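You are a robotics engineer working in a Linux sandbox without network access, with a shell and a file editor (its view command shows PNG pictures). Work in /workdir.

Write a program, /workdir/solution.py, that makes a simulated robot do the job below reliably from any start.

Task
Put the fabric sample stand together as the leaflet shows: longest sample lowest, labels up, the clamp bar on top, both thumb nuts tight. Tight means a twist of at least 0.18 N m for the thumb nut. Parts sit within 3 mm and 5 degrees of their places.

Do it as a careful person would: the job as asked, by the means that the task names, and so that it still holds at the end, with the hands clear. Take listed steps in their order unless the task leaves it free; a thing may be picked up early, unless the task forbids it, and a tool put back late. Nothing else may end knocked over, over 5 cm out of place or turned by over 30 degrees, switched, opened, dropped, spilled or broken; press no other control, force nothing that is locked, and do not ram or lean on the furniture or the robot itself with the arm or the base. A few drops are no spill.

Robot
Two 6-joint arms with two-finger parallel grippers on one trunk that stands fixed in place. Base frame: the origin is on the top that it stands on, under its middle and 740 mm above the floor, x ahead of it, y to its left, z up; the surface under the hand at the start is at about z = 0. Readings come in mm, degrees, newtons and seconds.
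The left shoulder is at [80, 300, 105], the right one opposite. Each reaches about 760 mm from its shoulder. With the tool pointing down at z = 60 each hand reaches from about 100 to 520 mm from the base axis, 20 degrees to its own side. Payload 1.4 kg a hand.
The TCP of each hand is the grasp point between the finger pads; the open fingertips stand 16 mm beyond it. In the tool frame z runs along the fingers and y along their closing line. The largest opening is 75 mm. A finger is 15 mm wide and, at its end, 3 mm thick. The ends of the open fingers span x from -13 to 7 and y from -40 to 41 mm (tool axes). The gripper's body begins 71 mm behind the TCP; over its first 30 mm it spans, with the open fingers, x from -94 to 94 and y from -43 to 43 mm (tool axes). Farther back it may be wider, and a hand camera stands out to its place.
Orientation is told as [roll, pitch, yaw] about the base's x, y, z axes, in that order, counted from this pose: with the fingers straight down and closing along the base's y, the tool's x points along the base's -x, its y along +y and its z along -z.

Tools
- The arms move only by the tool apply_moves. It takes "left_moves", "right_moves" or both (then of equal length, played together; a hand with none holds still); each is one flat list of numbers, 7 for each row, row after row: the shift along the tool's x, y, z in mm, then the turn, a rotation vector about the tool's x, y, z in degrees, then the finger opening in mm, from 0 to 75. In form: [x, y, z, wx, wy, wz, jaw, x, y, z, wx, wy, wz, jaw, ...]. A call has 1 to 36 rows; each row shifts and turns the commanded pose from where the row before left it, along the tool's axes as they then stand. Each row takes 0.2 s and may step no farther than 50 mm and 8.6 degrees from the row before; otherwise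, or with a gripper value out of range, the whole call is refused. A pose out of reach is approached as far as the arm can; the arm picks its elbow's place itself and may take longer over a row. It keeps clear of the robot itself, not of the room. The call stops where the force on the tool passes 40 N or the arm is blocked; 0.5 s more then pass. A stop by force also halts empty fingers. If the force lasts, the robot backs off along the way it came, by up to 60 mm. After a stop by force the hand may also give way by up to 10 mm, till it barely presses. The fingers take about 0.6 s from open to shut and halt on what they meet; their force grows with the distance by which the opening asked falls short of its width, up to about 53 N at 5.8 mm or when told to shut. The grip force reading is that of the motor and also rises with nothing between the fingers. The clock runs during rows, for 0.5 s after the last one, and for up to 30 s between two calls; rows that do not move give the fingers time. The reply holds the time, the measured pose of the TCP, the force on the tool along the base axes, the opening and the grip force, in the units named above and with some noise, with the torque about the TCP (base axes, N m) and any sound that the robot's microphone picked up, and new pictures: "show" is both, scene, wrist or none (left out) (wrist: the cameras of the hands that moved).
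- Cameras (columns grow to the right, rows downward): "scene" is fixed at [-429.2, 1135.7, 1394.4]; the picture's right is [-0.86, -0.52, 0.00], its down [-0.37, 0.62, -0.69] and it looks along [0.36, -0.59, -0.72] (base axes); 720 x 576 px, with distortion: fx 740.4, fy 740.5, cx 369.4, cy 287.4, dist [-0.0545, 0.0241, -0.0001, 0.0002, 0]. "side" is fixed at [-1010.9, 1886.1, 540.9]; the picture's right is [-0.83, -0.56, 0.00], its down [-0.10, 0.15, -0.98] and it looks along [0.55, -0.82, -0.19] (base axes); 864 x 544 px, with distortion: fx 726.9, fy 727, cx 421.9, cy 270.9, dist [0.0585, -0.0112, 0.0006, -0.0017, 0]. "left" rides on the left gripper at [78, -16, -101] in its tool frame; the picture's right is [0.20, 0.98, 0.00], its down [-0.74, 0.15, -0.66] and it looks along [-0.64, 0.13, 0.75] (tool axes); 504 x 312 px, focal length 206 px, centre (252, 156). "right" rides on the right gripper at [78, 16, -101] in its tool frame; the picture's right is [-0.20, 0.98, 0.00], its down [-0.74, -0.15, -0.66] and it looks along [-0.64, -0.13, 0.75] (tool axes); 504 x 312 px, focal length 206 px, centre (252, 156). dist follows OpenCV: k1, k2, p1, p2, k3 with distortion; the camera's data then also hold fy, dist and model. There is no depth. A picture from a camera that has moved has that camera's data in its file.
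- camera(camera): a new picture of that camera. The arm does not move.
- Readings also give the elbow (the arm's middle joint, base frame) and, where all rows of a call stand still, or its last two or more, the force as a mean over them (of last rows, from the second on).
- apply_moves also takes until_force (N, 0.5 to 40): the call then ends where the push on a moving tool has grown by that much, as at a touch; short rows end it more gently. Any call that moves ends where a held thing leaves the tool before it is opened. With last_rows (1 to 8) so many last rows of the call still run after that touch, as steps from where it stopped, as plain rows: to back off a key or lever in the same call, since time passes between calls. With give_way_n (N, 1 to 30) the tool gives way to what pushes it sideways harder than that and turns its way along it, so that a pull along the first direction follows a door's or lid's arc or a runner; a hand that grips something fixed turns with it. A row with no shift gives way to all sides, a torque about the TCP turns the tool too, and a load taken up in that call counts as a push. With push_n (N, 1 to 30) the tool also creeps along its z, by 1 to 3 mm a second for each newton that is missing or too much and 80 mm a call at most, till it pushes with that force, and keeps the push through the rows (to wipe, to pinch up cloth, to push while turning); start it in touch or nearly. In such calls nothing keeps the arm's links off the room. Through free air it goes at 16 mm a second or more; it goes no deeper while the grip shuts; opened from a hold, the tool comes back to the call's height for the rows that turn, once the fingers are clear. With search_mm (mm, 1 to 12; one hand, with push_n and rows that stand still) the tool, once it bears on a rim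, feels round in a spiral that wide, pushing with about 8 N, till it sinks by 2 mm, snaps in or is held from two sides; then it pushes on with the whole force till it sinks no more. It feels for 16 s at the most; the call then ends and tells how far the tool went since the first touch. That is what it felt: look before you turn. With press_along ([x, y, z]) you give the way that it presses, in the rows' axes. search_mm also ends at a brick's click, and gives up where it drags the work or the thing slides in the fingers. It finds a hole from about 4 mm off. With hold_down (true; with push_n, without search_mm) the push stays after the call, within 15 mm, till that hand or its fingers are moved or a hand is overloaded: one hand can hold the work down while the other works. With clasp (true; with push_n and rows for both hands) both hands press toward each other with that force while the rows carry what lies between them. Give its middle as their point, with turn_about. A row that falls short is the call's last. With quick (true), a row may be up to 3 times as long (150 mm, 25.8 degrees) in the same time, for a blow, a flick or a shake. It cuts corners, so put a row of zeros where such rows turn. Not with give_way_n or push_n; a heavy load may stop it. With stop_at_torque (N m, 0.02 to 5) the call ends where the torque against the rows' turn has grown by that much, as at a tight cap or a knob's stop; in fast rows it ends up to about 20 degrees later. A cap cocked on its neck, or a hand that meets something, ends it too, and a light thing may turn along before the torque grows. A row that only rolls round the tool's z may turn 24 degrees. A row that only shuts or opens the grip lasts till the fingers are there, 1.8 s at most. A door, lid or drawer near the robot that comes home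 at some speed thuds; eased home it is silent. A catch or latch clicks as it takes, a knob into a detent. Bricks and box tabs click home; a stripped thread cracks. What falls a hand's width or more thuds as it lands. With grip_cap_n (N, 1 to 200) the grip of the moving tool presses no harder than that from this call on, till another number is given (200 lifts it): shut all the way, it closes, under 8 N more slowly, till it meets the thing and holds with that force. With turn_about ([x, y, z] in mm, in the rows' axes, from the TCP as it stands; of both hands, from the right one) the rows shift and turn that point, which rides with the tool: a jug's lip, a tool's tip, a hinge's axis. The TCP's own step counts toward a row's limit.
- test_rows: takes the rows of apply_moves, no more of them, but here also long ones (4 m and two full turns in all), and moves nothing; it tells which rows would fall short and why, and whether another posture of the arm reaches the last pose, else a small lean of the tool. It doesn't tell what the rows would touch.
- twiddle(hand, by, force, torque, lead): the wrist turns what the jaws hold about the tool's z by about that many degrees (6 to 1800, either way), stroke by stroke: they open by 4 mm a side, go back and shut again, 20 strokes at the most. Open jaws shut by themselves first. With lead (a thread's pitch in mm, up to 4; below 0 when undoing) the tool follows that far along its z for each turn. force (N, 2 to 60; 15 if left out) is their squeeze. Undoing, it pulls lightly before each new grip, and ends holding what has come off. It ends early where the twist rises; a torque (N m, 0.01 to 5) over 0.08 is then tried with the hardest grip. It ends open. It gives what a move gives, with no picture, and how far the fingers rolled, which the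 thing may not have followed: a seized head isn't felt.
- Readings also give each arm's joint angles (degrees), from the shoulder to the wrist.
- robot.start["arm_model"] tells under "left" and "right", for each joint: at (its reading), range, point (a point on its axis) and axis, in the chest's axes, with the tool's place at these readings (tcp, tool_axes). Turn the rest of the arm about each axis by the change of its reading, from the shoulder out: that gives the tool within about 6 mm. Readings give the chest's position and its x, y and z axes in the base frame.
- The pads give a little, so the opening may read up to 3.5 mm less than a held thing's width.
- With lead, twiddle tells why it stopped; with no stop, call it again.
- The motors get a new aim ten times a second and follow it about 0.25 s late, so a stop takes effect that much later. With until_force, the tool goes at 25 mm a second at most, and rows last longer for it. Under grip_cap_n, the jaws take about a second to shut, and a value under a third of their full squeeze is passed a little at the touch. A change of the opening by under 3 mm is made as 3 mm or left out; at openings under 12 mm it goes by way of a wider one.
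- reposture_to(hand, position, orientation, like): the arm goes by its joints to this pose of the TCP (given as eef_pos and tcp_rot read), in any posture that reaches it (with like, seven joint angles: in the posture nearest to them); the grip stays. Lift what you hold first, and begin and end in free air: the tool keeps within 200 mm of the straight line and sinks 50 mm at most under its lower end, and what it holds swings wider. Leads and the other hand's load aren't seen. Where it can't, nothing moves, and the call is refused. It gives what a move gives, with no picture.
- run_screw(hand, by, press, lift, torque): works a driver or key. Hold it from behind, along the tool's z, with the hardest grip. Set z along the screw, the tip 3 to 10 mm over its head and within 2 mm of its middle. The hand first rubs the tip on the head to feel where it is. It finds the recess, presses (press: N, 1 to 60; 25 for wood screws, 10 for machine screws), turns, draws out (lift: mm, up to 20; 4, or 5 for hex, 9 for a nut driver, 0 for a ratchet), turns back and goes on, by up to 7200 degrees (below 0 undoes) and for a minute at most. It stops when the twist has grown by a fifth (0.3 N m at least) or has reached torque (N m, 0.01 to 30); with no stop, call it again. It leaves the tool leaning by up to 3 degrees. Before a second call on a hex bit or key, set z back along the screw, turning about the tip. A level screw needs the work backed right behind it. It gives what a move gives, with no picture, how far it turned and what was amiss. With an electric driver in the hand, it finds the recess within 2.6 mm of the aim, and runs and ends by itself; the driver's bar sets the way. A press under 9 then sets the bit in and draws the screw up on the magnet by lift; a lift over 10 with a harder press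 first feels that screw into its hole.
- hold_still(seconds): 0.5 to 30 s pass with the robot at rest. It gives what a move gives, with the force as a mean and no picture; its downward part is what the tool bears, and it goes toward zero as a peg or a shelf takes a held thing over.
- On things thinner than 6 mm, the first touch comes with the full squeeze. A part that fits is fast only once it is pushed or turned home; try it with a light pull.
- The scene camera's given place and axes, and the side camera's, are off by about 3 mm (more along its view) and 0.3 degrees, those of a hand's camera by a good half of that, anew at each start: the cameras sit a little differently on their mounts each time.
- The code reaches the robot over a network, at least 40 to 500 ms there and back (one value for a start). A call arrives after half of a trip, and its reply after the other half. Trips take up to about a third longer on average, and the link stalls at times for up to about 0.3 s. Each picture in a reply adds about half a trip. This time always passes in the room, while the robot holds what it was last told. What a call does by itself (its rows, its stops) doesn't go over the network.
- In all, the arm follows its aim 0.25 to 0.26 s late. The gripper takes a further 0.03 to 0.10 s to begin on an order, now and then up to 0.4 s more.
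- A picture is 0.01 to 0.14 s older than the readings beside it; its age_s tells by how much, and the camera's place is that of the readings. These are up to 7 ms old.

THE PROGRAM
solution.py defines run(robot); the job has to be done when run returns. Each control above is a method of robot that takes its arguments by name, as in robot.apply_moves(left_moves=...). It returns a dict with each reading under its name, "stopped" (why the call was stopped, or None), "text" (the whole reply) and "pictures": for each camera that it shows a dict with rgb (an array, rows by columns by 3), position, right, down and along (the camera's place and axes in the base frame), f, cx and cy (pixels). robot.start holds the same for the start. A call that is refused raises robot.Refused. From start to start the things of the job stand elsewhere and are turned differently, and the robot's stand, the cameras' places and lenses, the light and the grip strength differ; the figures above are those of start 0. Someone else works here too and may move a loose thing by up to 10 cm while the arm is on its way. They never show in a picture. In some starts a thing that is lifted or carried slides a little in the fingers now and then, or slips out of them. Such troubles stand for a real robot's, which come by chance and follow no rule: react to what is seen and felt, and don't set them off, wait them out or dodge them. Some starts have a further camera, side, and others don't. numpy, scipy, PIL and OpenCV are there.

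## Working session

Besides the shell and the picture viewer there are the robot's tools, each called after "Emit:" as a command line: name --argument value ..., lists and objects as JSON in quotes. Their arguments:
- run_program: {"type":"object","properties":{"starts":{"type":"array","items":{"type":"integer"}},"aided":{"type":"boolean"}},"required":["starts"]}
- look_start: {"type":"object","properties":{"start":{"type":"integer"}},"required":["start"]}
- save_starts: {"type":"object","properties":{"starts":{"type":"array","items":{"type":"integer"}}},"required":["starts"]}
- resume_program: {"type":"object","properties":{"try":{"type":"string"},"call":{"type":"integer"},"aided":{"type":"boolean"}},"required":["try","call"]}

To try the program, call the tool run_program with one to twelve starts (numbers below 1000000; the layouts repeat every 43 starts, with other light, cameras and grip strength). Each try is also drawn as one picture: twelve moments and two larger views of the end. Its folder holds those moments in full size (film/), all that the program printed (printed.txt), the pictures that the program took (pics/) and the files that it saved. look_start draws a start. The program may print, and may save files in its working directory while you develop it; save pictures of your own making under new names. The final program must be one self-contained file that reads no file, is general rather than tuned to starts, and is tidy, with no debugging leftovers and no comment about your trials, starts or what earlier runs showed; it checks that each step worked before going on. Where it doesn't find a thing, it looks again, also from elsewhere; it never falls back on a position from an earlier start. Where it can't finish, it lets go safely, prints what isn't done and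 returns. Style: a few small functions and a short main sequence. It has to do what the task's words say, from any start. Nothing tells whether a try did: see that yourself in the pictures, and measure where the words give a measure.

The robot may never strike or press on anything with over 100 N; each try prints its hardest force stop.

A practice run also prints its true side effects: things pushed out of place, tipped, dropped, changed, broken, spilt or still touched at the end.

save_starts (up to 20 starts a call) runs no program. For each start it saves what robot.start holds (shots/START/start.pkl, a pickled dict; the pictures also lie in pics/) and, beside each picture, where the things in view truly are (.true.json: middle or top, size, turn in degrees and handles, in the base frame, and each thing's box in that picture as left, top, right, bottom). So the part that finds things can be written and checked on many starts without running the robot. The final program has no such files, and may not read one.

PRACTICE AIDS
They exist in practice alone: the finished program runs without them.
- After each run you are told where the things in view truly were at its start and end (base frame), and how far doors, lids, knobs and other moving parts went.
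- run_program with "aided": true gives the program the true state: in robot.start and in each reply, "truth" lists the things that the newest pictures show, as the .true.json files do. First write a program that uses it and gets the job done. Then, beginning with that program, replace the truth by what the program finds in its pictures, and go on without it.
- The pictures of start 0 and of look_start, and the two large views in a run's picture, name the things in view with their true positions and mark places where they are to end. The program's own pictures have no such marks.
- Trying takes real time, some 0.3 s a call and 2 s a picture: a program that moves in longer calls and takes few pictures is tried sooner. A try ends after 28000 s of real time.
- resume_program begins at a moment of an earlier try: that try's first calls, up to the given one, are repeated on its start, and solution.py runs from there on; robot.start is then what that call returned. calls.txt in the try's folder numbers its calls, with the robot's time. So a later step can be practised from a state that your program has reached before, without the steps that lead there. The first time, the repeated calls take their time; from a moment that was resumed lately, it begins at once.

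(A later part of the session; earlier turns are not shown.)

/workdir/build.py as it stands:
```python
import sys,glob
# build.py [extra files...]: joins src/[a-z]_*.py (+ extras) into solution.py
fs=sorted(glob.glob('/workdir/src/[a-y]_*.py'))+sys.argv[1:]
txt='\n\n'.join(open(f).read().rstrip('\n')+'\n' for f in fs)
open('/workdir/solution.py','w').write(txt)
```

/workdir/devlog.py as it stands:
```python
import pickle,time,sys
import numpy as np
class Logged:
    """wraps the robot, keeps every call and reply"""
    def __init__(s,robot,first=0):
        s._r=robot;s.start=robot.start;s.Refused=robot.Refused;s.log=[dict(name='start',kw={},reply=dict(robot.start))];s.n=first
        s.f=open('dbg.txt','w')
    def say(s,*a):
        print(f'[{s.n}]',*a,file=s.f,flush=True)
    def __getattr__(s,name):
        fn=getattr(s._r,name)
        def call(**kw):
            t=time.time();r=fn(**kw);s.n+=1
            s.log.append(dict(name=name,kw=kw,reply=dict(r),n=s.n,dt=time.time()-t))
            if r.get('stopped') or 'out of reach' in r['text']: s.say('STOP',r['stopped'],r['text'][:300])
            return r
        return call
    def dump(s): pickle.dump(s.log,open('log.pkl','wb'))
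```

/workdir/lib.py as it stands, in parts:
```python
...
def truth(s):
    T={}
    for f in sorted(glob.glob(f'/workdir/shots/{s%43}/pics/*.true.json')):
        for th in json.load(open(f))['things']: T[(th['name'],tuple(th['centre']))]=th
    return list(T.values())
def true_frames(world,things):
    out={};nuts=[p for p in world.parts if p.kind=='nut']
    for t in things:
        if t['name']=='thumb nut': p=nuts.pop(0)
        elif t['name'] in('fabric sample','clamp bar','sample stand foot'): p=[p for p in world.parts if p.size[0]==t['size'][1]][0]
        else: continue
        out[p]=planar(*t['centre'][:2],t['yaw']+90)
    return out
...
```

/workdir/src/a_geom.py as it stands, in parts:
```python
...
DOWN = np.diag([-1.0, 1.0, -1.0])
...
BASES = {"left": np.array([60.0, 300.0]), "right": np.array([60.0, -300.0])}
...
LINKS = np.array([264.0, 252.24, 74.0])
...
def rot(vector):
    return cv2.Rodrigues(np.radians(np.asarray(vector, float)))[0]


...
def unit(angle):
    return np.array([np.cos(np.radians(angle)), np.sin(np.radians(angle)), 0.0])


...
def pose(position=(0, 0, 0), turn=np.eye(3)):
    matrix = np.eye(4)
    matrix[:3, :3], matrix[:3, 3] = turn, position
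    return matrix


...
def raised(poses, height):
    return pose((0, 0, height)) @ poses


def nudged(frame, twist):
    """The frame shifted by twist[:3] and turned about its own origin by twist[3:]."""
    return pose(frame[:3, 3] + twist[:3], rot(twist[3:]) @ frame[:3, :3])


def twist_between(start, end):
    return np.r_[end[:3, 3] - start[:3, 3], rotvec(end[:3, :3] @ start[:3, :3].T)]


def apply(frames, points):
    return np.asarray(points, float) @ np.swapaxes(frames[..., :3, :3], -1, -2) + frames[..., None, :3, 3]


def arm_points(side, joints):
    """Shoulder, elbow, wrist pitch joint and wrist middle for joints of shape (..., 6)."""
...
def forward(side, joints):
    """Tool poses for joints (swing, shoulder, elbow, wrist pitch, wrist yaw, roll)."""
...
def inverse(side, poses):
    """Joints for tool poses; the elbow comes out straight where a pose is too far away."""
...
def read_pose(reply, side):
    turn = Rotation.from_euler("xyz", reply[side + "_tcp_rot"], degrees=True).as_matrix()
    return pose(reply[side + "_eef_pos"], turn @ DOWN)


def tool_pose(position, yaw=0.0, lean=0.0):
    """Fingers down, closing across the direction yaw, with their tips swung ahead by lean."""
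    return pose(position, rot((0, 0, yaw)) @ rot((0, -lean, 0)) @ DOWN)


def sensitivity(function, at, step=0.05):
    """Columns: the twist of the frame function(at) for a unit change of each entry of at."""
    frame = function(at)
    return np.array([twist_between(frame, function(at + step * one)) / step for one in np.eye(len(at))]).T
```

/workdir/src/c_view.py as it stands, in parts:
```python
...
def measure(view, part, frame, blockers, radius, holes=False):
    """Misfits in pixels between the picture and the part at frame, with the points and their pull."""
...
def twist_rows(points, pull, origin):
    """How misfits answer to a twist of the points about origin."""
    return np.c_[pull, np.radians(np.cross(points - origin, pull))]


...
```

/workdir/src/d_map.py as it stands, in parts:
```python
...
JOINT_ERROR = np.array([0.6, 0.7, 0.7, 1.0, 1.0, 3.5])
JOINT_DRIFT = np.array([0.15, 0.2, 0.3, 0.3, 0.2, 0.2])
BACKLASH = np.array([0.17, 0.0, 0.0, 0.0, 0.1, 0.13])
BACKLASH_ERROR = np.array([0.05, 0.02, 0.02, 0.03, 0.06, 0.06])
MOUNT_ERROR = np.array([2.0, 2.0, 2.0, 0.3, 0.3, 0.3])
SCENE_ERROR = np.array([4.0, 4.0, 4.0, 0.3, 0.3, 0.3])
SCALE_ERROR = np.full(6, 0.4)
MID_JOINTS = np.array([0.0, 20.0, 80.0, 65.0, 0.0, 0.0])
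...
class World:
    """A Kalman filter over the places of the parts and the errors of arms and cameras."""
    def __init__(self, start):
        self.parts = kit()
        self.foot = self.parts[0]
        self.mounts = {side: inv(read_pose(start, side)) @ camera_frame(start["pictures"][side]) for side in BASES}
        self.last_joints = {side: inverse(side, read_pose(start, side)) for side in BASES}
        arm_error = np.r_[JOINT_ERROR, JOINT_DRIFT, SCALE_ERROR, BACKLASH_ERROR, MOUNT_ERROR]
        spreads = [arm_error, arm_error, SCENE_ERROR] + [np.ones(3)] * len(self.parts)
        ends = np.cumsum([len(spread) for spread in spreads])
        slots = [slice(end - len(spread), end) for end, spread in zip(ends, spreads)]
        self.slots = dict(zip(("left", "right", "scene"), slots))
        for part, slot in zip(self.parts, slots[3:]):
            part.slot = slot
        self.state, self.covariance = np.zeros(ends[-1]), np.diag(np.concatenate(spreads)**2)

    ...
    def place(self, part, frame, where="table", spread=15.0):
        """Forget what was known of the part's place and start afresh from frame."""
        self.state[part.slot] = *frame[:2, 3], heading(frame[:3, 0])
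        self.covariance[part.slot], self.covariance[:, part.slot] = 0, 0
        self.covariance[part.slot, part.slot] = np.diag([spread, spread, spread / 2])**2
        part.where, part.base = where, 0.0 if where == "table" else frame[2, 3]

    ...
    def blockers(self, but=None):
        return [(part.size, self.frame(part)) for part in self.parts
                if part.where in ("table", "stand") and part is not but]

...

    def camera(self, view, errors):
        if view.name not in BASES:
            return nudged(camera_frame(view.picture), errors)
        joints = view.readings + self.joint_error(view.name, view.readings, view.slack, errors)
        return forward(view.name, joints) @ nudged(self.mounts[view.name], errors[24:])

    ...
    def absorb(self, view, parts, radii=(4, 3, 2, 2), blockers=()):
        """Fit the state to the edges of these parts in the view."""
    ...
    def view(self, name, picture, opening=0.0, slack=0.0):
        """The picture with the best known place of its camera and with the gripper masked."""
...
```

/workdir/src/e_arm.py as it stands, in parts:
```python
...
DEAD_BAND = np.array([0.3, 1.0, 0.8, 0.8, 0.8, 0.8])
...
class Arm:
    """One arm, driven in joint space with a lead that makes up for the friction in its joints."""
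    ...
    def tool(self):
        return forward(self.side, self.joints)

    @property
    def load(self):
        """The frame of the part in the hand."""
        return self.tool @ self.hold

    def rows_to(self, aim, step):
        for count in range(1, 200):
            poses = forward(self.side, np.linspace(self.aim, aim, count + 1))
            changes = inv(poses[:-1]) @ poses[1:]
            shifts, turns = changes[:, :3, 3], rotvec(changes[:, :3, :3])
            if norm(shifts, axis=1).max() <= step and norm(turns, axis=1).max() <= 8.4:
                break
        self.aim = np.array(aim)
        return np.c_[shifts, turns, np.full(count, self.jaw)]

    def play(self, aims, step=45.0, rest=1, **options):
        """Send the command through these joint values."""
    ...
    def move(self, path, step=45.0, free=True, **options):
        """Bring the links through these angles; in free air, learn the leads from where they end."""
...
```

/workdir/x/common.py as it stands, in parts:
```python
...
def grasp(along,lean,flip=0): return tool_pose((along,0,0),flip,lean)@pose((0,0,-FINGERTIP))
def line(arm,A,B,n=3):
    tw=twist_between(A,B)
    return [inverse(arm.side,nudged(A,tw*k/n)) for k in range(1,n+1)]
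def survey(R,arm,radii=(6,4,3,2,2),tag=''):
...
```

```bash
cd /workdir && cat > t/err.py <<'EOF'
import sys;sys.path.insert(0,'/workdir')
from lib import *
log=pickle.load(open('runs/005_start0/log.pkl','rb'))
w=World(log[0]['reply']);TF=true_frames(w,truth(0))
X=np.array([[-0.3,0.5,0.3,0.35,-0.4,-0.48,-0.5,0.25,0.37,0,0],[0.3,-0.7,-0.1,0.25,-0.47,0.1,0.5,0.45,-0.24,0,0],[-0.08,-0.38,-0.08,0.15,0.14,0.14,0.3,-0.06,0.38,0,0]]).T
for p,x in zip(w.parts,X): TF[p]=nudged(TF[p],np.array([x[0],x[1],0,0,0,x[2]]));w.place(p,TF[p],spread=.02)
parts=[p for p in w.parts if p.kind!='nut']
def fitcam(v,radii,parts,bl=[]):
    for r in radii:
        ms=[measure(v,p,TF[p],w.blockers(p)+bl,r) for p in parts if norm(TF[p][:3,3]-v.camera[:3,3])<500]
        P,pull,mis,wt=(np.concatenate(c) for c in zip(*ms))
        A=-twist_rows(P,pull,v.camera[:3,3]);H=(A.T*wt)@A;v.camera=nudged(v.camera,np.linalg.solve(H+np.eye(6)*.02,(A.T*wt)@mis))
    return H,np.median(abs(mis))
D=[];seen=set();prev={h:inverse(h,read_pose(log[0]['reply'],h)) for h in BASES};slack={h:np.zeros(6) for h in BASES}
for l in log[1:]:
    h=l['hand'];r=l['reply'];q=inverse(h,read_pose(r,h));slack[h]=np.clip(slack[h]+(q-prev[h])/.17,-1,1);prev[h]=q
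    if h in r['pictures']:
        v=w.view(h,r['pictures'][h],75,slack[h]);C0=v.camera
        w.absorb(v,parts,(6,4,3) if h in seen else (16,12,8,5,3));seen.add(h)
        H,m=fitcam(v,(3,2,2),parts);D.append(dict(h=h,q=v.readings,C=v.camera,H=H,m=m,tag=l['tag'],slack=slack[h],mount=w.mounts[h],inn=twist_between(C0@inv(w.mounts[h]),v.camera@inv(w.mounts[h]))))
pickle.dump(D,open('t/err.pkl','wb'))
for h in BASES: print(h,np.sqrt(np.mean([x['inn']**2 for x in D if x['h']==h and x['tag'][0]!='j'][5:],0)));print(w.state[w.slots[h]].reshape(5,6))
EOF
python3 t/err.py
cat > t/err2.py <<'EOF'
import sys;sys.path.insert(0,'/workdir')
from lib import *
D=pickle.load(open('t/err.pkl','rb'))
def torques(h,q):
    def f(q):
        P=arm_points(h,q);return 1.0*apply(forward(h,q),[[-30,0,-110]])[0,2]+1.2*P[1,2]+.9*P[2,2]+.4*P[3,2]
    return np.array([-(f(q+e*.01)-f(q))/np.radians(.01) for e in np.eye(6)])*9.81e-3
for h in BASES:
    d=[x for x in D if x['h']==h]
    for x in d:
        q=x['q'];x['tq']=torques(h,q);cam=lambda q:forward(h,q)@x['mount'];C=cam(q);J=sensitivity(cam,q);x['y']=twist_between(C,x['C'])
        P=arm_points(h,q);T=forward(h,q)
        def shift(v): return np.r_[v,0,0,0]
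        def turn(a,p): return np.r_[np.radians(np.cross(a,C[:3,3]-p)),a]
        side=unit(q[0]+90);u=np.diff(P,axis=0)/LINKS[:,None]
        x['F']=dict(off=(J,2),mount=(sensitivity(lambda e:T@nudged(x['mount'],e),np.zeros(6)),np.array([3,3,3,.4,.4,.4])),
          scale=(J*(q-MID_JOINTS)/100,.5),slack=(J*x['slack'],.2),flex=(J*x['tq'],np.array([1,.3,.3,1,1,1])),sign=(J*np.tanh(x['tq']/.03),.2),
          base=(np.array([shift(e) for e in np.eye(3)]+[turn(e,P[0]) for e in np.eye(3)[:2]]).T,np.array([1,1,1,.3,.3])),
          links=(np.array([shift(e) for e in [*u,side]]).T,1.),
          skew=(np.array([turn(a,p) for p,ui in zip(P,u) for a in(ui,np.cross(ui,side))]).T,.2),
          ecc=(np.c_[J*np.sin(np.radians(q)),J*np.cos(np.radians(q))],.5))
        x['R']=inv(x['H'])*.4**2+np.diag([.1,.1,.1,.02,.02,.02])**2
    for name in('off mount','off mount slack','off mount slack scale','off mount slack flex','off mount slack sign','off mount slack base','off mount slack links','off mount slack skew','off mount slack ecc','off mount slack flex sign','off mount slack flex sign base','off mount slack flex sign scale','off mount slack flex sign base links skew scale'):
        ks=name.split();A=[];Y=[]
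        for x in d:
            W=inv(np.linalg.cholesky(x['R']));A.append(W@np.hstack([x['F'][k][0]*x['F'][k][1] for k in ks]));Y.append(W@x['y'])
        A=np.vstack(A);Y=np.concatenate(Y);wt=np.ones(len(Y))
        for _ in range(5):
            p=np.linalg.solve((A.T*wt)@A+np.eye(A.shape[1]),(A.T*wt)@Y);r=Y-A@p;wt=1/(1+(r/3)**2)
        sc=np.concatenate([np.ones(d[0]['F'][k][0].shape[1])*d[0]['F'][k][1] for k in ks])
        print(h,name,np.sqrt(np.mean(r**2)).round(2),np.median(abs(r)).round(2),(p*sc)[12:] if len(ks)<6 else '')
EOF
python3 t/err2.py
```

```text
left [1.13 0.82 1.03 0.33 0.35 0.18]
[[ 0.02 -0.1   0.28 -0.07 -0.54 -3.42]
 [ 0.06 -0.02  0.04  0.07  0.    0.01]
 [ 0.3   0.17 -0.06 -0.07  0.14 -0.16]
 [-0.04 -0.    0.    0.01 -0.04 -0.02]
 [-1.25  0.47  1.71 -0.16  0.05  0.01]]
right [0.62 0.79 0.86 0.27 0.28 0.14]
[[-0.23  0.02  0.22 -0.11  0.14 -0.16]
 [ 0.01  0.04  0.06  0.07 -0.05 -0.06]
 [ 0.59  0.29 -0.21 -0.07 -0.15 -0.01]
 [-0.04  0.01 -0.    0.01  0.02 -0.01]
 [ 2.89 -0.24 -2.5   0.27 -0.19  0.03]]
left off mount 5.36 2.65 []
left off mount slack 4.65 2.07 [-0.12  0.01 -0.02 -0.04 -0.09 -0.15]
left off mount slack scale 4.3 1.96 [-0.12 -0.05 -0.03 -0.03 -0.11 -0.13 -0.03  0.57 -0.3  -1.05  0.57 -0.14]
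left off mount slack flex 4.19 1.84 [-0.11 -0.05 -0.04 -0.03 -0.13 -0.16  0.    0.05  0.25  0.36 -0.86  0.69]
left off mount slack sign 4.4 2.03 [-0.11  0.02 -0.02 -0.04 -0.09 -0.12  0.    0.    0.    0.11 -0.06  0.11]
left off mount slack base 2.5 1.35 [-0.14 -0.03 -0.   -0.03 -0.13 -0.14 -0.39 -0.98 -3.53  0.26 -0.9 ]
left off mount slack links 4.08 2.13 [-0.13 -0.03 -0.02 -0.03 -0.1  -0.13  0.23 -1.46 -1.58 -2.94]
left off mount slack skew 4.18 2.08 [-0.13  0.05  0.01 -0.03 -0.09 -0.12  0.29 -0.1  -0.03 -0.16 -0.32 -0.76]
left off mount slack ecc 4.25 1.72 [-0.13 -0.05 -0.04 -0.02 -0.12 -0.1  -0.14  0.24 -0.42  0.4   0.39 -0.1   0.34 -1.15  0.13  0.69 -1.15 -0.17]
left off mount slack flex sign 4.14 1.87 [-0.11 -0.04 -0.03 -0.03 -0.12 -0.15  0.    0.05  0.24  0.23 -0.24  0.24  0.   -0.01 -0.01  0.03 -0.06  0.06]
left off mount slack flex sign base 2.23 1.0 
left off mount slack flex sign scale 4.14 1.76 
left off mount slack flex sign base links skew scale 2.07 0.89 
right off mount 5.24 2.61 []
right off mount slack 4.5 1.83 [-0.13  0.02  0.02 -0.04 -0.13 -0.13]
right off mount slack scale 3.97 1.58 [-0.14 -0.01 -0.02 -0.06 -0.11 -0.13  0.22  0.59 -0.37  0.67  1.02  0.01]
right off mount slack flex 4.11 1.45 [-0.12  0.01 -0.   -0.05 -0.13 -0.13  0.    0.04 -0.28  0.05 -0.21  2.67]
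right off mount slack sign 4.51 1.7 [-0.13  0.02  0.03 -0.04 -0.14 -0.12  0.    0.    0.   -0.01  0.02  0.17]
right off mount slack base 2.73 1.41 [-0.14 -0.05 -0.01 -0.03 -0.12 -0.12 -0.41 -2.08 -1.97 -0.21 -0.92]
right off mount slack links 4.22 1.55 [-0.13  0.01  0.01 -0.04 -0.11 -0.14  0.02 -0.71  3.75  1.47]
right off mount slack skew 4.15 1.47 [-0.12  0.01  0.01 -0.04 -0.1  -0.14 -0.2  -0.15  0.54 -0.11  0.21  0.36]
right off mount slack ecc 3.87 1.64 [-0.14 -0.01 -0.01 -0.06 -0.11 -0.13 -0.04  0.45  0.49  0.18  0.56 -0.01 -0.31  0.26  0.3  -0.48  1.09  0.06]
right off mount slack flex sign 4.12 1.53 [-0.12  0.01 -0.   -0.06 -0.13 -0.12  0.    0.04 -0.27  0.08 -0.06  0.19  0.   -0.    0.02 -0.02 -0.01  0.15]
right off mount slack flex sign base 2.5 1.11 
right off mount slack flex sign scale 3.75 1.38 
right off mount slack flex sign base links skew scale 2.17 0.9 
```

```bash
cd /workdir && python3 - <<'EOF'
s=open('t/err2.py').read()
import re
s=re.sub(r"for name in\(.*\):\n","for name in['off mount slack base '+x for x in('','scale','flex','sign','links','skew','ecc','scale links','flex links','scale skew','flex scale')]:\n",s).replace("len(ks)<6","len(ks)<7")
open('t/err2.py','w').write(s)
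EOF
python3 t/err2.py
```

```text
left off mount slack base  2.5 1.35 [-0.14 -0.03 -0.   -0.03 -0.13 -0.14 -0.39 -0.98 -3.53  0.26 -0.9 ]
left off mount slack base scale 2.26 1.03 [-0.13 -0.06 -0.02 -0.03 -0.11 -0.12 -0.06 -1.48 -3.53  0.14 -0.95  0.03  0.49 -0.02 -0.91 -0.57 -0.06]
left off mount slack base flex 2.23 1.02 [-0.13 -0.05 -0.02 -0.04 -0.12 -0.14 -0.23 -1.47 -1.02  0.1  -0.95  0.    0.04  0.05  0.44  0.66  1.34]
left off mount slack base sign 2.43 1.25 [-0.14 -0.02  0.   -0.04 -0.13 -0.13 -0.29 -0.81 -2.22  0.24 -0.96  0.    0.   -0.    0.07  0.02  0.11]
left off mount slack base links 2.35 1.09 [-0.14 -0.05 -0.01 -0.02 -0.13 -0.14 -0.14 -1.1  -2.63  0.16 -0.93 -0.21 -1.21 -2.41 -0.06]
left off mount slack base skew 2.47 1.26 [-0.14 -0.02  0.   -0.03 -0.13 -0.14 -0.39 -0.88 -3.37  0.24 -0.9  -0.03 -0.06 -0.11 -0.02 -0.04 -0.25]
left off mount slack base ecc 2.18 1.01 [-0.13 -0.06 -0.02 -0.03 -0.12 -0.13  0.05 -1.55 -3.06  0.14 -0.95 -0.    0.37 -0.4   0.07 -0.4  -0.    0.16  0.23 -0.02  0.61 -0.81 -0.21]
left off mount slack base scale links 2.21 1.0 [-0.14 -0.05 -0.02 -0.03 -0.12 -0.12  0.06 -1.47 -3.33  0.12 -0.96  0.09  0.5   0.1  -0.58 -0.69 -0.04 -0.4  -0.32 -2.   -0.14]
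left off mount slack base flex links 2.21 0.94 [-0.13 -0.05 -0.02 -0.04 -0.12 -0.14 -0.19 -1.4  -1.07  0.09 -0.96  0.    0.03  0.07  0.38  0.73  1.31 -0.04 -0.45 -1.    0.01]
left off mount slack base scale skew 2.2 1.02 [-0.13 -0.06 -0.03 -0.04 -0.12 -0.12  0.19 -1.73 -3.61  0.11 -0.98  0.16  0.59 -0.03 -0.96 -0.49 -0.1  -0.15  0.09 -0.05  0.09 -0.07 -0.19]
left off mount slack base flex scale 2.21 1.01 [-0.13 -0.05 -0.02 -0.04 -0.12 -0.12 -0.2  -1.55 -1.13  0.1  -0.95  0.    0.02  0.08  0.45  0.41  1.35  0.03  0.29  0.02  0.09 -0.3  -0.05]
right off mount slack base  2.73 1.41 [-0.14 -0.05 -0.01 -0.03 -0.12 -0.12 -0.41 -2.08 -1.97 -0.21 -0.92]
right off mount slack base scale 2.56 1.26 [-0.14 -0.05 -0.03 -0.04 -0.12 -0.12  0.34 -1.5  -0.89 -0.12 -1.02  0.08  0.48 -0.15  0.21 -0.24  0.03]
right off mount slack base flex 2.5 1.19 [-0.13 -0.05 -0.02 -0.03 -0.12 -0.12  0.06 -1.68 -0.32 -0.1  -1.06  0.    0.03 -0.04  0.28  0.63  2.04]
right off mount slack base sign 2.66 1.35 [-0.13 -0.04 -0.01 -0.03 -0.12 -0.11 -0.5  -2.   -1.78 -0.19 -0.94  0.    0.01  0.    0.01  0.02  0.13]
right off mount slack base links 2.71 1.4 [-0.14 -0.04 -0.01 -0.03 -0.12 -0.12 -0.23 -2.24 -1.23 -0.17 -0.93  0.02 -0.34  1.56  0.51]
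right off mount slack base skew 2.54 1.2 [-0.13 -0.05 -0.02 -0.04 -0.11 -0.14 -0.42 -2.22 -2.03 -0.23 -0.81 -0.3  -0.22  0.36 -0.29  0.03  0.07]
right off mount slack base ecc 2.48 1.25 [-0.13 -0.05 -0.02 -0.04 -0.12 -0.12  0.37 -1.65 -1.07 -0.12 -1.02 -0.    0.25  0.4  -0.24 -0.18  0.   -0.08 -0.25  0.14 -0.07  1.56  0.13]
right off mount slack base scale links 2.51 1.21 [-0.14 -0.06 -0.03 -0.05 -0.12 -0.13  0.02 -1.83 -1.63 -0.12 -1.01 -0.01  0.52 -0.2  -0.21 -0.38  0.05  0.32  1.09  2.4   0.3 ]
right off mount slack base flex links 2.44 1.11 [-0.13 -0.05 -0.02 -0.04 -0.12 -0.12  0.04 -1.74 -0.7  -0.11 -1.03  0.    0.04  0.03  0.17  0.56  1.89 -0.11  0.82  2.3   0.2 ]
right off mount slack base scale skew 2.27 1.03 [-0.12 -0.07 -0.03 -0.04 -0.12 -0.11  0.7  -1.24 -1.78 -0.19 -0.96  0.23  0.54 -0.09 -0.14 -0.7  -0.12 -0.29 -0.39  0.28 -0.37 -0.03  0.13]
right off mount slack base flex scale 2.43 1.2 [-0.13 -0.05 -0.02 -0.03 -0.12 -0.13  0.4  -1.36 -0.28 -0.1  -1.    0.    0.05  0.03  0.29  1.14  2.78  0.14 -0.25 -0.04  0.43  0.73  0.09]
```

```bash
cd /workdir && python3 - <<'EOF'
s=open('src/d_map.py').read()
s=s.replace("JOINT_DRIFT = np.array([0.15, 0.2, 0.3, 0.3, 0.2, 0.2])","JOINT_DRIFT = np.array([0.08, 0.08, 0.12, 0.12, 0.12, 0.12])")
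s=s.replace("BACKLASH = np.array([0.17, 0.0, 0.0, 0.0, 0.1, 0.13])","BACKLASH = np.array([0.135, 0.04, 0.02, 0.03, 0.12, 0.13])\nSTAND_ERROR = np.array([2.0, 2.0, 3.0, 0.7, 0.8, 0.2])")
s=s.replace("SCALE_ERROR = np.full(6, 0.4)","SCALE_ERROR = np.full(6, 0.6)").replace("BACKLASH_ERROR, MOUNT_ERROR]","BACKLASH_ERROR, STAND_ERROR, MOUNT_ERROR]")
s=s.replace('''    def camera(self, view, errors):''','''    def stand(self, side, errors=None):
        """The shift and tilt of an arm's base."""
        base = pose((*BASES[side], 0))
        return nudged(base, (self.state[self.slots[side]] if errors is None else errors)[24:30]) @ inv(base)

    def camera(self, view, errors):''')
s=s.replace("return forward(view.name, joints) @ nudged(self.mounts[view.name], errors[24:])","tool = self.stand(view.name, errors) @ forward(view.name, joints)\n        return tool @ nudged(self.mounts[view.name], errors[30:])")
open('src/d_map.py','w').write(s)
s=open('src/e_arm.py').read()
s=s.replace('''        return forward(self.side, self.joints)
''','''        return self.world.stand(self.side) @ forward(self.side, self.joints)
''').replace('''    def rows_to(''','''    def solve(self, poses):
        return inverse(self.side, inv(self.world.stand(self.side)) @ poses)

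    def rows_to(''')
open('src/e_arm.py','w').write(s)
for f in('x/common.py',):
    s=open(f).read().replace('inverse(arm.side,','arm.solve(').replace('inverse(side,','a.solve(');open(f,'w').write(s)
s=open('t/err.py').read().replace('reshape(5,6)','reshape(6,6)');open('t/err.py','w').write(s)
EOF
python3 t/err.py
cat > x/e3.py <<'EOF'
def main(R):
    w=World(R.start);a=Arm(R,w,'right')
    q=a.solve(raised(pose((407,20,0))@grasp(0,22),135));a.move([q])
    s=np.array([1,1,1,1,1,1])
    for name,prof in(('fast',[-2.5,-2.5,1]),('mid',[-2.5,-2.5,-1,.3,1]),('slow',[-2.5,-2.5,-1,0,.4,.6,.8,1]),('over',[-2.5,-2.5,2.,1.])):
        E=[]
        for i in range(9):
            d=(i>=6)*.1*(i-5)
            a.play([q+d+k*s*DEAD_BAND for k in prof]);E.append(a.readings-q-d)
        R.say(name,'\n',np.array(E))
    for i in range(6):
        q0=a.readings;aim=q0.copy();aim[1]+=2.5*(-1)**i
        a.play([aim]);R.say('shoulder only',a.readings-q0)
EOF
python3 build.py x/common.py x/e3.py
```

```text
left [0.8  0.51 0.33 0.12 0.18 0.16]
[[ 0.38  0.4   0.06  0.39 -1.06 -3.77]
 [ 0.02  0.01  0.01 -0.01 -0.01  0.05]
 [ 0.2   0.45 -0.04 -0.5  -0.41 -0.17]
 [-0.01  0.    0.01  0.   -0.03 -0.01]
 [ 1.97 -1.24 -3.1   0.12 -0.98  0.05]
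 [-1.44  1.17  1.37 -0.12  0.07 -0.03]]
right [0.82 0.92 0.33 0.09 0.18 0.12]
[[-0.27  0.68  0.31 -0.23  0.65 -0.09]
 [-0.02  0.01  0.04  0.01 -0.01 -0.01]
 [ 0.32  0.36 -0.27 -0.13 -0.74 -0.06]
 [-0.01  0.01 -0.01  0.01  0.01 -0.01]
 [ 1.66 -1.09 -0.5  -0.02 -1.   -0.03]
 [ 2.11 -0.36 -2.58  0.28  0.02  0.05]]
```

Emit:
run_program --starts '[0]' --aided true

```text
start 0: the program ran to its end; ended at 86 s after 43 calls; force stops 0; side effects: none; picture: runs/011_start0/film.png
truly, at the start (base frame, mm): fabric sample middle [326.0, -241.0, 4.0], turned -90.0 degrees; fabric sample middle [351.0, 142.0, 4.0], turned -87.0 degrees; fabric sample middle [382.0, 447.0, 4.0], turned 46.0 degrees; fabric sample middle [361.0, -112.0, 4.0], turned -113.0 degrees; fabric sample middle [425.0, 258.0, 4.0], turned -91.0 degrees; fabric sample middle [448.0, -393.0, 4.0], turned -140.0 degrees; fabric sample middle [239.0, -382.0, 4.0], turned 53.0 degrees; clamp bar middle [121.0, -56.0, 5.0], turned 132.0 degrees; thumb nut middle [84.0, 121.0, 9.0], turned -24.0 degrees; thumb nut middle [500.0, -70.0, 9.0], turned -24.0 degrees; sample stand foot middle [365.0, 20.0, 49.0], turned -90.0 degrees; sample stand leaflet middle [662.0, 22.0, 133.0], turned -90.0 degrees
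truly, at the end (base frame, mm): fabric sample middle [326.0, -241.0, 4.0], turned -90.0 degrees; fabric sample middle [351.0, 142.0, 4.0], turned -87.0 degrees; fabric sample middle [382.0, 447.0, 4.0], turned 46.0 degrees; fabric sample middle [361.0, -112.0, 4.0], turned -113.0 degrees; fabric sample middle [425.0, 258.0, 4.0], turned -91.0 degrees; fabric sample middle [448.0, -393.0, 4.0], turned -140.0 degrees; fabric sample middle [239.0, -382.0, 4.0], turned 53.0 degrees; clamp bar middle [121.0, -56.0, 5.0], turned 132.0 degrees; thumb nut middle [84.0, 121.0, 9.0], turned -24.0 degrees; thumb nut middle [500.0, -70.0, 9.0], turned -24.0 degrees; sample stand foot middle [365.0, 20.0, 49.0], turned -90.0 degrees; sample stand leaflet middle [662.0, 22.0, 133.0], turned -90.0 degrees
```

```bash
cd /workdir && cat $(ls -d runs/* | tail -1)/dbg.txt | cut -c1-330
```

```text
[10] fast 
 [[ 0.05 -0.03  0.77  0.04  0.06  0.12]
 [ 0.04 -0.56  0.54  0.23  0.08 -0.  ]
 [ 0.03 -0.13  0.61  0.28  0.09 -0.04]
 [-0.   -1.2   1.77 -0.68 -0.04  0.12]
 [-0.03 -0.02  0.17  0.52  0.04  0.32]
 [ 0.07 -0.85  1.57 -0.66 -0.06  0.01]
 [ 0.05 -1.29  2.43 -1.23 -0.02  0.17]
 [-0.03  0.39 -0.35  0.4   0.18  0.03]
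 [ 0.14 -0.63  1.11 -0.52 -0.02  0.09]]
[19] mid 
 [[ 0.   -0.24  0.79 -0.17 -0.1   0.08]
 [ 0.18 -0.85  1.3  -0.63 -0.1   0.16]
 [ 0.26 -0.82  0.93 -0.24 -0.01 -0.02]
 [ 0.1  -0.34  0.42 -0.23 -0.14  0.04]
 [ 0.14 -0.56  1.95 -0.75  0.07  0.16]
 [ 0.11 -0.75  1.24 -0.6  -0.03  0.39]
 [ 0.16 -0.9   1.53 -0.7  -0.05  0.06]
 [ 0.07 -0.59  0.5  -0.14 -0.15  0.2 ]
 [ 0.05 -0.36  0.91 -0.29 -0.06  0.19]]
[28] slow 
 [[ 0.01 -1.17  1.89 -1.13  0.28  0.28]
 [-0.03 -1.17  2.07 -1.02  0.28  0.25]
 [-0.03 -0.68  1.05 -0.43  0.06  0.23]
 [-0.01 -1.26  2.68 -1.29  0.01  0.25]
 [ 0.01 -1.21  2.96 -1.41  0.23  0.28]
 [-0.01 -0.49  1.33 -0.59  0.03  0.32]
 [-0.08 -0.86  2.25 -0.82  0.01  0.21]
 [-0.15 -1.07  2.32 -1.19  0.13  0.42]
 [-0.03 -1.23  2.35 -1.32  0.    0.2 ]]
[37] over 
 [[ 0.04 -0.81  2.97 -0.87  0.12  0.28]
 [ 0.03 -1.21  3.72 -1.44  0.06  0.35]
 [-0.19 -0.81  2.78 -1.03  0.19  0.59]
 [-0.12 -0.63  3.22 -1.44  0.26  0.57]
 [-0.17  0.39  1.37 -0.48  0.41  0.85]
 [-0.09 -0.86  3.1  -1.19  0.37  0.47]
 [-0.08 -1.74  4.5  -1.68  0.35  0.65]
 [-0.1  -0.81  3.41 -1.76  0.18  0.55]
 [ 0.14 -1.15  3.59 -1.61  0.22  0.44]]
[38] shoulder only [-0.11  0.14  2.37 -0.94 -0.06  0.01]
[39] shoulder only [-0.17 -2.35  2.37 -1.13  0.    0.04]
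[40] shoulder only [ 0.05  0.23  2.17 -0.81 -0.08 -0.04]
[41] shoulder only [-0.02 -2.08  1.61 -0.55  0.06 -0.03]
[42] shoulder only [ 0.06  0.23  1.89 -0.82 -0.07  0.02]
[43] shoulder only [-0.03 -1.42  0.97 -0.46  0.08  0.04]
```

```bash
cd /workdir && python3 - <<'EOF'
from lib import *
log=pickle.load(open('runs/011_start0/log.pkl','rb'))
h='right';C=read_pose(log[0]['reply'],h)
print(log[0]['reply']['right_tcp_rot'],log[0]['reply']['right_eef_pos'])
for l in log[1:]:
    for r in np.reshape(l['kw'][h+'_moves'],(-1,7)): C=C@pose(r[:3],rot(r[3:6]))
    r=l['reply'];T=read_pose(r,h);j=np.array(r['right_joint angles'])
    if l['n']<8 or l['n']>34: print(l['n'],inverse(h,C),inverse(h,T),j[[0,1,3,4,5,6]],twist_between(C,T))
EOF
```

```text
[0.6, 0.5, -0.2] [397.7, -294.2, 125.6]
1 [ 45.48  42.92  40.16  80.38 -16.29 -43.81] [ 45.77  42.83  38.36  81.54 -15.17 -43.19] [ 45.8  42.7  38.5  81.4 105.2  43.2] [-4.17  3.35  8.26  1.02  0.25  1.19]
2 [ 45.34  42.88  41.78  82.01 -14.57 -42.08] [ 45.09  41.85  41.75  81.25 -15.31 -42.76] [ 45.1  41.9  41.7  81.3 105.3  42.8] [ 4.74 -0.67  8.65  1.02 -1.79 -1.07]
3 [ 45.34  42.88  41.78  82.01 -14.57 -42.08] [ 45.09  41.32  41.52  81.44 -15.29 -42.88] [ 45.1  41.3  41.5  81.5 105.3  42.9] [ 4.34 -0.97 13.75  1.49 -2.19 -1.19]
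4 [ 45.34  42.88  41.78  82.01 -14.57 -42.08] [ 45.07  41.75  41.59  81.49 -15.28 -42.92] [ 45.1  41.7  41.5  81.6 105.2  42.9] [ 4.34 -1.07 10.05  1.11 -1.79 -1.23]
5 [ 45.34  42.88  41.78  82.01 -14.57 -42.08] [ 45.04  40.68  42.75  80.53 -15.41 -42.76] [ 45.1  40.7  42.7  80.6 105.4  42.7] [ 4.84 -1.57 13.45  1.59 -2.49 -1.15]
6 [ 45.34  42.88  41.78  82.01 -14.57 -42.08] [ 45.02  41.86  41.15  81.72 -15.33 -42.56] [ 45.   41.9  41.1  81.7 105.3  42.5] [ 4.94 -1.57 11.15  1.02 -1.89 -0.97]
7 [ 45.34  42.88  41.78  82.01 -14.57 -42.08] [ 45.11  41.04  42.55  80.54 -15.44 -42.87] [ 45.1  41.1  42.5  80.6 105.5  42.8] [ 5.04 -0.57 11.65  1.49 -2.39 -1.19]
35 [ 45.44  42.98  41.88  82.11 -14.47 -41.98] [ 45.06  40.25  45.57  79.63 -14.92 -42.13] [ 45.1  40.2  45.6  79.6 104.9  42.2] [ 1.86 -4.22  5.14  0.82 -1.38 -0.63]
36 [ 45.54  43.08  41.98  82.21 -14.37 -41.88] [ 45.14  41.28  44.59  79.65 -14.99 -42.13] [ 45.1  41.3  44.5  79.8 105.   42.1] [ 5.18 -1.77  3.13  0.91 -1.66 -0.78]
37 [ 45.64  43.18  42.08  82.31 -14.27 -41.78] [ 45.48  41.04  44.87  79.9  -14.85 -42.14] [ 45.5  41.1  44.8  79.9 104.8  42.1] [ 2.81 -1.11  4.8   0.99 -1.64 -0.63]
38 [ 45.48  43.54  44.87  79.9  -14.85 -42.14] [ 45.38  41.18  47.24  78.95 -14.91 -42.13] [ 45.4  41.1  47.3  78.9 104.9  42.1] [-2.13 -3.65  7.58  0.62 -0.69 -0.11]
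39 [ 45.38  38.68  47.24  78.95 -14.91 -42.13] [ 45.21  38.83  49.62  77.82 -14.9  -42.09] [ 45.2  38.9  49.4  77.9 104.9  42.1] [ -0.64  -2.52 -11.79  -1.     0.98  -0.13]
40 [ 45.21  41.33  49.62  77.82 -14.9  -42.09] [ 45.27  39.06  51.79  77.01 -14.98 -42.13] [ 45.3  39.   51.8  77.  104.9  42.1] [-3.11 -2.81  7.49  0.61 -0.7  -0.  ]
41 [ 45.27  36.56  51.79  77.01 -14.98 -42.13] [ 45.24  36.98  53.39  76.46 -14.91 -42.16] [ 45.2  37.   53.3  76.5 104.9  42.1] [ -1.77  -1.76 -10.5   -1.     1.08  -0.03]
42 [ 45.24  39.48  53.39  76.46 -14.91 -42.16] [ 45.31  37.2   55.29  75.64 -14.98 -42.14] [ 45.3  37.2  55.3  75.7 104.9  42.1] [-2.61 -2.22  8.48  0.8  -0.89  0.07]
43 [ 45.31  34.7   55.29  75.64 -14.98 -42.14] [ 45.28  35.79  56.26  75.18 -14.9  -42.1 ] [ 45.3  35.8  56.2  75.2 104.9  42.1] [ -0.53  -0.52 -12.42  -1.1    1.18   0.03]
```

```bash
cd /workdir && cat > x/e3.py <<'EOF'
def repost(R,a,T):
    a.reply=R.reposture_to(hand=a.side,position=T[:3,3].tolist(),orientation=Rotation.from_matrix(T[:3,:3]@DOWN).as_euler('xyz',degrees=True).tolist())
    a.aim=inverse(a.side,T);R.say('repost',a.aim,a.readings-a.aim,twist_between(T,read_pose(a.reply,a.side)),a.reply['clock'])
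def main(R):
    w=World(R.start);a=Arm(R,w,'right')
    repost(R,a,tool_pose((380,-250,130),0,10))
    for lean in(22,30):
        T=raised(pose((407,20,0))@grasp(0,lean),135);q=a.solve(T);a.move([q]);R.say(q)
        for name,prof in(('tap',[(12,1),(12,1),(7,0),(3,0),(0,0)]),('slow',[(12,1),(12,1),(9,0),(6,0),(4,0),(2,0),(1,0),(0,0)])):
            E=[]
            for i in range(9):
                s=np.sign(q-a.solve(raised(T,5)));s[[0,4,5]]=1;s[1]=1
                a.play([a.solve(raised(T,z))+s*DEAD_BAND*(1-3.5*b) for z,b in prof]);E.append(np.r_[a.readings-q,twist_between(T,read_pose(a.reply,a.side))])
            R.say(name,s,'\n',np.array(E),'\n',np.std(E,0))
        for i in range(4):
            q0=a.readings;aim=q0.copy();aim[1]+=2.5*(-1)**i
            a.play([aim]);R.say('shoulder only',a.readings-q0)
EOF
python3 build.py x/common.py x/e3.py
```

```text
(no output)
```

Emit:
run_program --starts '[0]' --aided true

```text
start 0: the program ran to its end; ended at 105 s after 47 calls; force stops 0; side effects: none; picture: runs/012_start0/film.png
truly, at the start (base frame, mm): fabric sample middle [326.0, -241.0, 4.0], turned -90.0 degrees; fabric sample middle [351.0, 142.0, 4.0], turned -87.0 degrees; fabric sample middle [382.0, 447.0, 4.0], turned 46.0 degrees; fabric sample middle [361.0, -112.0, 4.0], turned -113.0 degrees; fabric sample middle [425.0, 258.0, 4.0], turned -91.0 degrees; fabric sample middle [448.0, -393.0, 4.0], turned -140.0 degrees; fabric sample middle [239.0, -382.0, 4.0], turned 53.0 degrees; clamp bar middle [121.0, -56.0, 5.0], turned 132.0 degrees; thumb nut middle [84.0, 121.0, 9.0], turned -24.0 degrees; thumb nut middle [500.0, -70.0, 9.0], turned -24.0 degrees; sample stand foot middle [365.0, 20.0, 49.0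], turned -90.0 degrees; sample stand leaflet middle [662.0, 22.0, 133.0], turned -90.0 degrees
truly, at the end (base frame, mm): fabric sample middle [326.0, -241.0, 4.0], turned -90.0 degrees; fabric sample middle [351.0, 142.0, 4.0], turned -87.0 degrees; fabric sample middle [382.0, 447.0, 4.0], turned 46.0 degrees; fabric sample middle [361.0, -112.0, 4.0], turned -113.0 degrees; fabric sample middle [425.0, 258.0, 4.0], turned -91.0 degrees; fabric sample middle [448.0, -393.0, 4.0], turned -140.0 degrees; fabric sample middle [239.0, -382.0, 4.0], turned 53.0 degrees; clamp bar middle [121.0, -56.0, 5.0], turned 132.0 degrees; thumb nut middle [84.0, 121.0, 9.0], turned -24.0 degrees; thumb nut middle [500.0, -70.0, 9.0], turned -24.0 degrees; sample stand foot middle [365.0, 20.0, 49.0], turned -90.0 degrees; sample stand leaflet middle [662.0, 22.0, 133.0], turned -90.0 degrees
```

```bash
cd /workdir && cat $(ls -d runs/* | tail -1)/dbg.txt | cut -c1-330
```

```text
[1] repost [ 8.5  11.68 89.66 68.76 -1.47 -8.38] [-0.26  0.73 -1.3   2.73  1.28  1.79] [-6.3   0.    2.1   0.66  2.31  1.71] 1.1
[2] [ 45.04  41.88  40.98  81.21 -15.37 -42.88]
[11] tap [ 1.  1.  1. -1.  1.  1.] 
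 [[ 0.13  0.45 -0.6   0.51  0.22 -0.03 -1.31  1.1  -1.03 -0.09  0.4   0.16]
 [-0.08  0.57  0.09 -0.01  0.36  0.19 -0.11  0.3  -4.93 -0.28  0.7   0.19]
 [-0.01  0.4   0.56 -0.16  0.19  0.08 -0.71 -0.1  -5.73 -0.47  0.7   0.12]
 [-0.    0.67 -0.73  0.62  0.3   0.23 -0.71  0.3  -2.23 -0.28  0.6   0.29]
 [-0.05  0.6   0.23 -0.17  0.19  0.34  0.29  0.2  -5.73 -0.47  0.6   0.32]
 [-0.04  0.64  0.19 -0.24  0.26  0.35  0.39  0.7  -5.83 -0.37  0.6   0.35]
 [-0.04  0.72  0.65 -0.6   0.37  0.49  0.39  1.1  -8.43 -0.47  0.8   0.52]
 [ 0.04  1.57 -0.97  0.53  0.15  0.13  0.49  1.5  -8.03 -0.75  0.9   0.21]
 [ 0.07  1.3  -0.62  0.23  0.22  0.44  0.29  1.7  -7.43 -0.66  0.8   0.54]] 
 [0.06 0.37 0.57 0.39 0.07 0.16 0.61 0.59 2.36 0.19 0.14 0.14]
[20] slow [ 1.  1.  1. -1.  1.  1.] 
 [[  0.03   1.24  -0.09  -0.27   0.4    0.58   0.59   2.2   -9.23  -0.57   0.9    0.68]
 [  0.04   1.24   0.34  -0.31   0.28   0.1    0.09   1.6  -11.23  -0.75   1.1    0.21]
 [  0.13   1.56  -0.35   0.19   0.16  -0.11  -0.21   2.1  -10.73  -0.84   1.1    0.07]
 [  0.11   1.61   0.05  -0.02   0.21   0.04  -0.31   1.8  -12.83  -1.03   1.29   0.2 ]
 [  0.25   1.08   0.48  -0.34   0.04   0.    -0.91   2.2  -10.53  -0.84   0.9    0.27]
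 [  0.25   0.86   0.54  -0.27   0.14   0.13  -1.51   1.9   -9.13  -0.75   0.9    0.41]
 [  0.16   0.88   0.04  -0.07   0.15  -0.09  -0.61   1.9   -7.03  -0.47   0.7    0.12]
 [  0.21   1.27   0.2   -0.12   0.22  -0.17  -1.01   2.4  -10.83  -0.75   1.1    0.11]
 [  0.19   1.06   0.72  -0.41   0.17   0.21  -1.11   1.7  -11.53  -0.94   1.09   0.43]] 
 [0.08 0.25 0.32 0.18 0.09 0.21 0.62 0.25 1.58 0.16 0.17 0.19]
[21] shoulder only [-0.01  1.29 -0.03  0.07 -0.07 -0.13]
[22] shoulder only [ 0.02 -1.22  0.48 -0.3  -0.08  0.05]
[23] shoulder only [ 0.03  2.03 -0.6   0.37  0.01 -0.09]
[24] shoulder only [ 0.02 -1.07  0.32 -0.22 -0.01  0.02]
[25] [ 47.43  32.45  58.52  67.7  -21.61 -43.31]
[34] tap [ 1.  1.  1. -1.  1.  1.] 
 [[ 0.05  0.19  0.06 -0.01  0.05 -0.14 -0.4   0.5  -1.86 -0.09  0.2  -0.05]
 [ 0.18  0.07  0.14 -0.17  0.25 -0.08 -1.3   1.9  -1.26  0.17  0.2   0.2 ]
 [ 0.17 -0.05  0.17  0.02 -0.13 -0.2  -1.1   0.4  -0.46 -0.09  0.   -0.05]
 [ 0.2  -0.02  0.13 -0.26  0.    0.23 -0.7   1.5  -0.26  0.   -0.1   0.4 ]
 [ 0.23 -0.01  0.85 -0.64  0.09 -0.01 -1.5   1.5  -3.86 -0.09  0.2   0.25]
 [ 0.21 -0.05  0.81 -0.52  0.2  -0.1  -1.9   1.4  -3.46 -0.    0.3   0.2 ]
 [ 0.16  0.04  0.1  -0.    0.15 -0.02 -1.4   1.1  -0.96 -0.    0.2   0.2 ]
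 [ 0.19  0.08  0.37 -0.34  0.32  0.23 -1.5   1.8  -2.46 -0.    0.3   0.5 ]
 [ 0.18  0.33  0.33 -0.45 -0.07  0.11 -0.2   1.6  -3.86 -0.26  0.1   0.25]] 
 [0.05 0.12 0.28 0.23 0.14 0.15 0.53 0.5  1.35 0.11 0.13 0.17]
[43] slow [ 1.  1.  1. -1.  1.  1.] 
 [[ 0.2   0.34  0.26 -0.4  -0.04  0.02 -0.3   1.9  -3.56 -0.17  0.1   0.2 ]
 [ 0.26  0.02  0.77 -0.51  0.01  0.1  -1.7   1.2  -3.76 -0.26  0.2   0.35]
 [ 0.18  0.22  0.91 -0.86  0.18  0.18 -0.8   1.9  -5.76 -0.17  0.3   0.4 ]
 [ 0.23  0.21  0.47 -0.51  0.13  0.09 -1.    2.1  -3.66 -0.09  0.2   0.35]
 [ 0.27  0.13  0.43 -0.33  0.07 -0.06 -1.6   1.9  -2.96 -0.09  0.2   0.25]
 [ 0.23  0.16  0.43 -0.54  0.09  0.22 -0.8   2.1  -3.06 -0.09  0.1   0.45]
 [ 0.27  0.06  0.34 -0.41  0.01  0.03 -1.1   2.1  -1.86  0.   -0.    0.3 ]
 [ 0.29  0.18 -0.06 -0.2   0.08  0.04 -1.    2.7  -0.96  0.09  0.    0.35]
 [ 0.31  0.45 -0.17 -0.08  0.1   0.01 -1.1   2.9  -2.56 -0.09  0.2   0.35]] 
 [0.04 0.12 0.33 0.21 0.06 0.08 0.4  0.46 1.27 0.1  0.1  0.07]
[44] shoulder only [-0.07  1.95  0.05 -0.09 -0.01 -0.01]
[45] shoulder only [ 0.01 -0.02 -0.31  0.22 -0.03 -0.06]
[46] shoulder only [-0.01  1.73  0.18 -0.28 -0.04  0.07]
[47] shoulder only [-0.01 -0.08  0.06 -0.06  0.07  0.03]
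```

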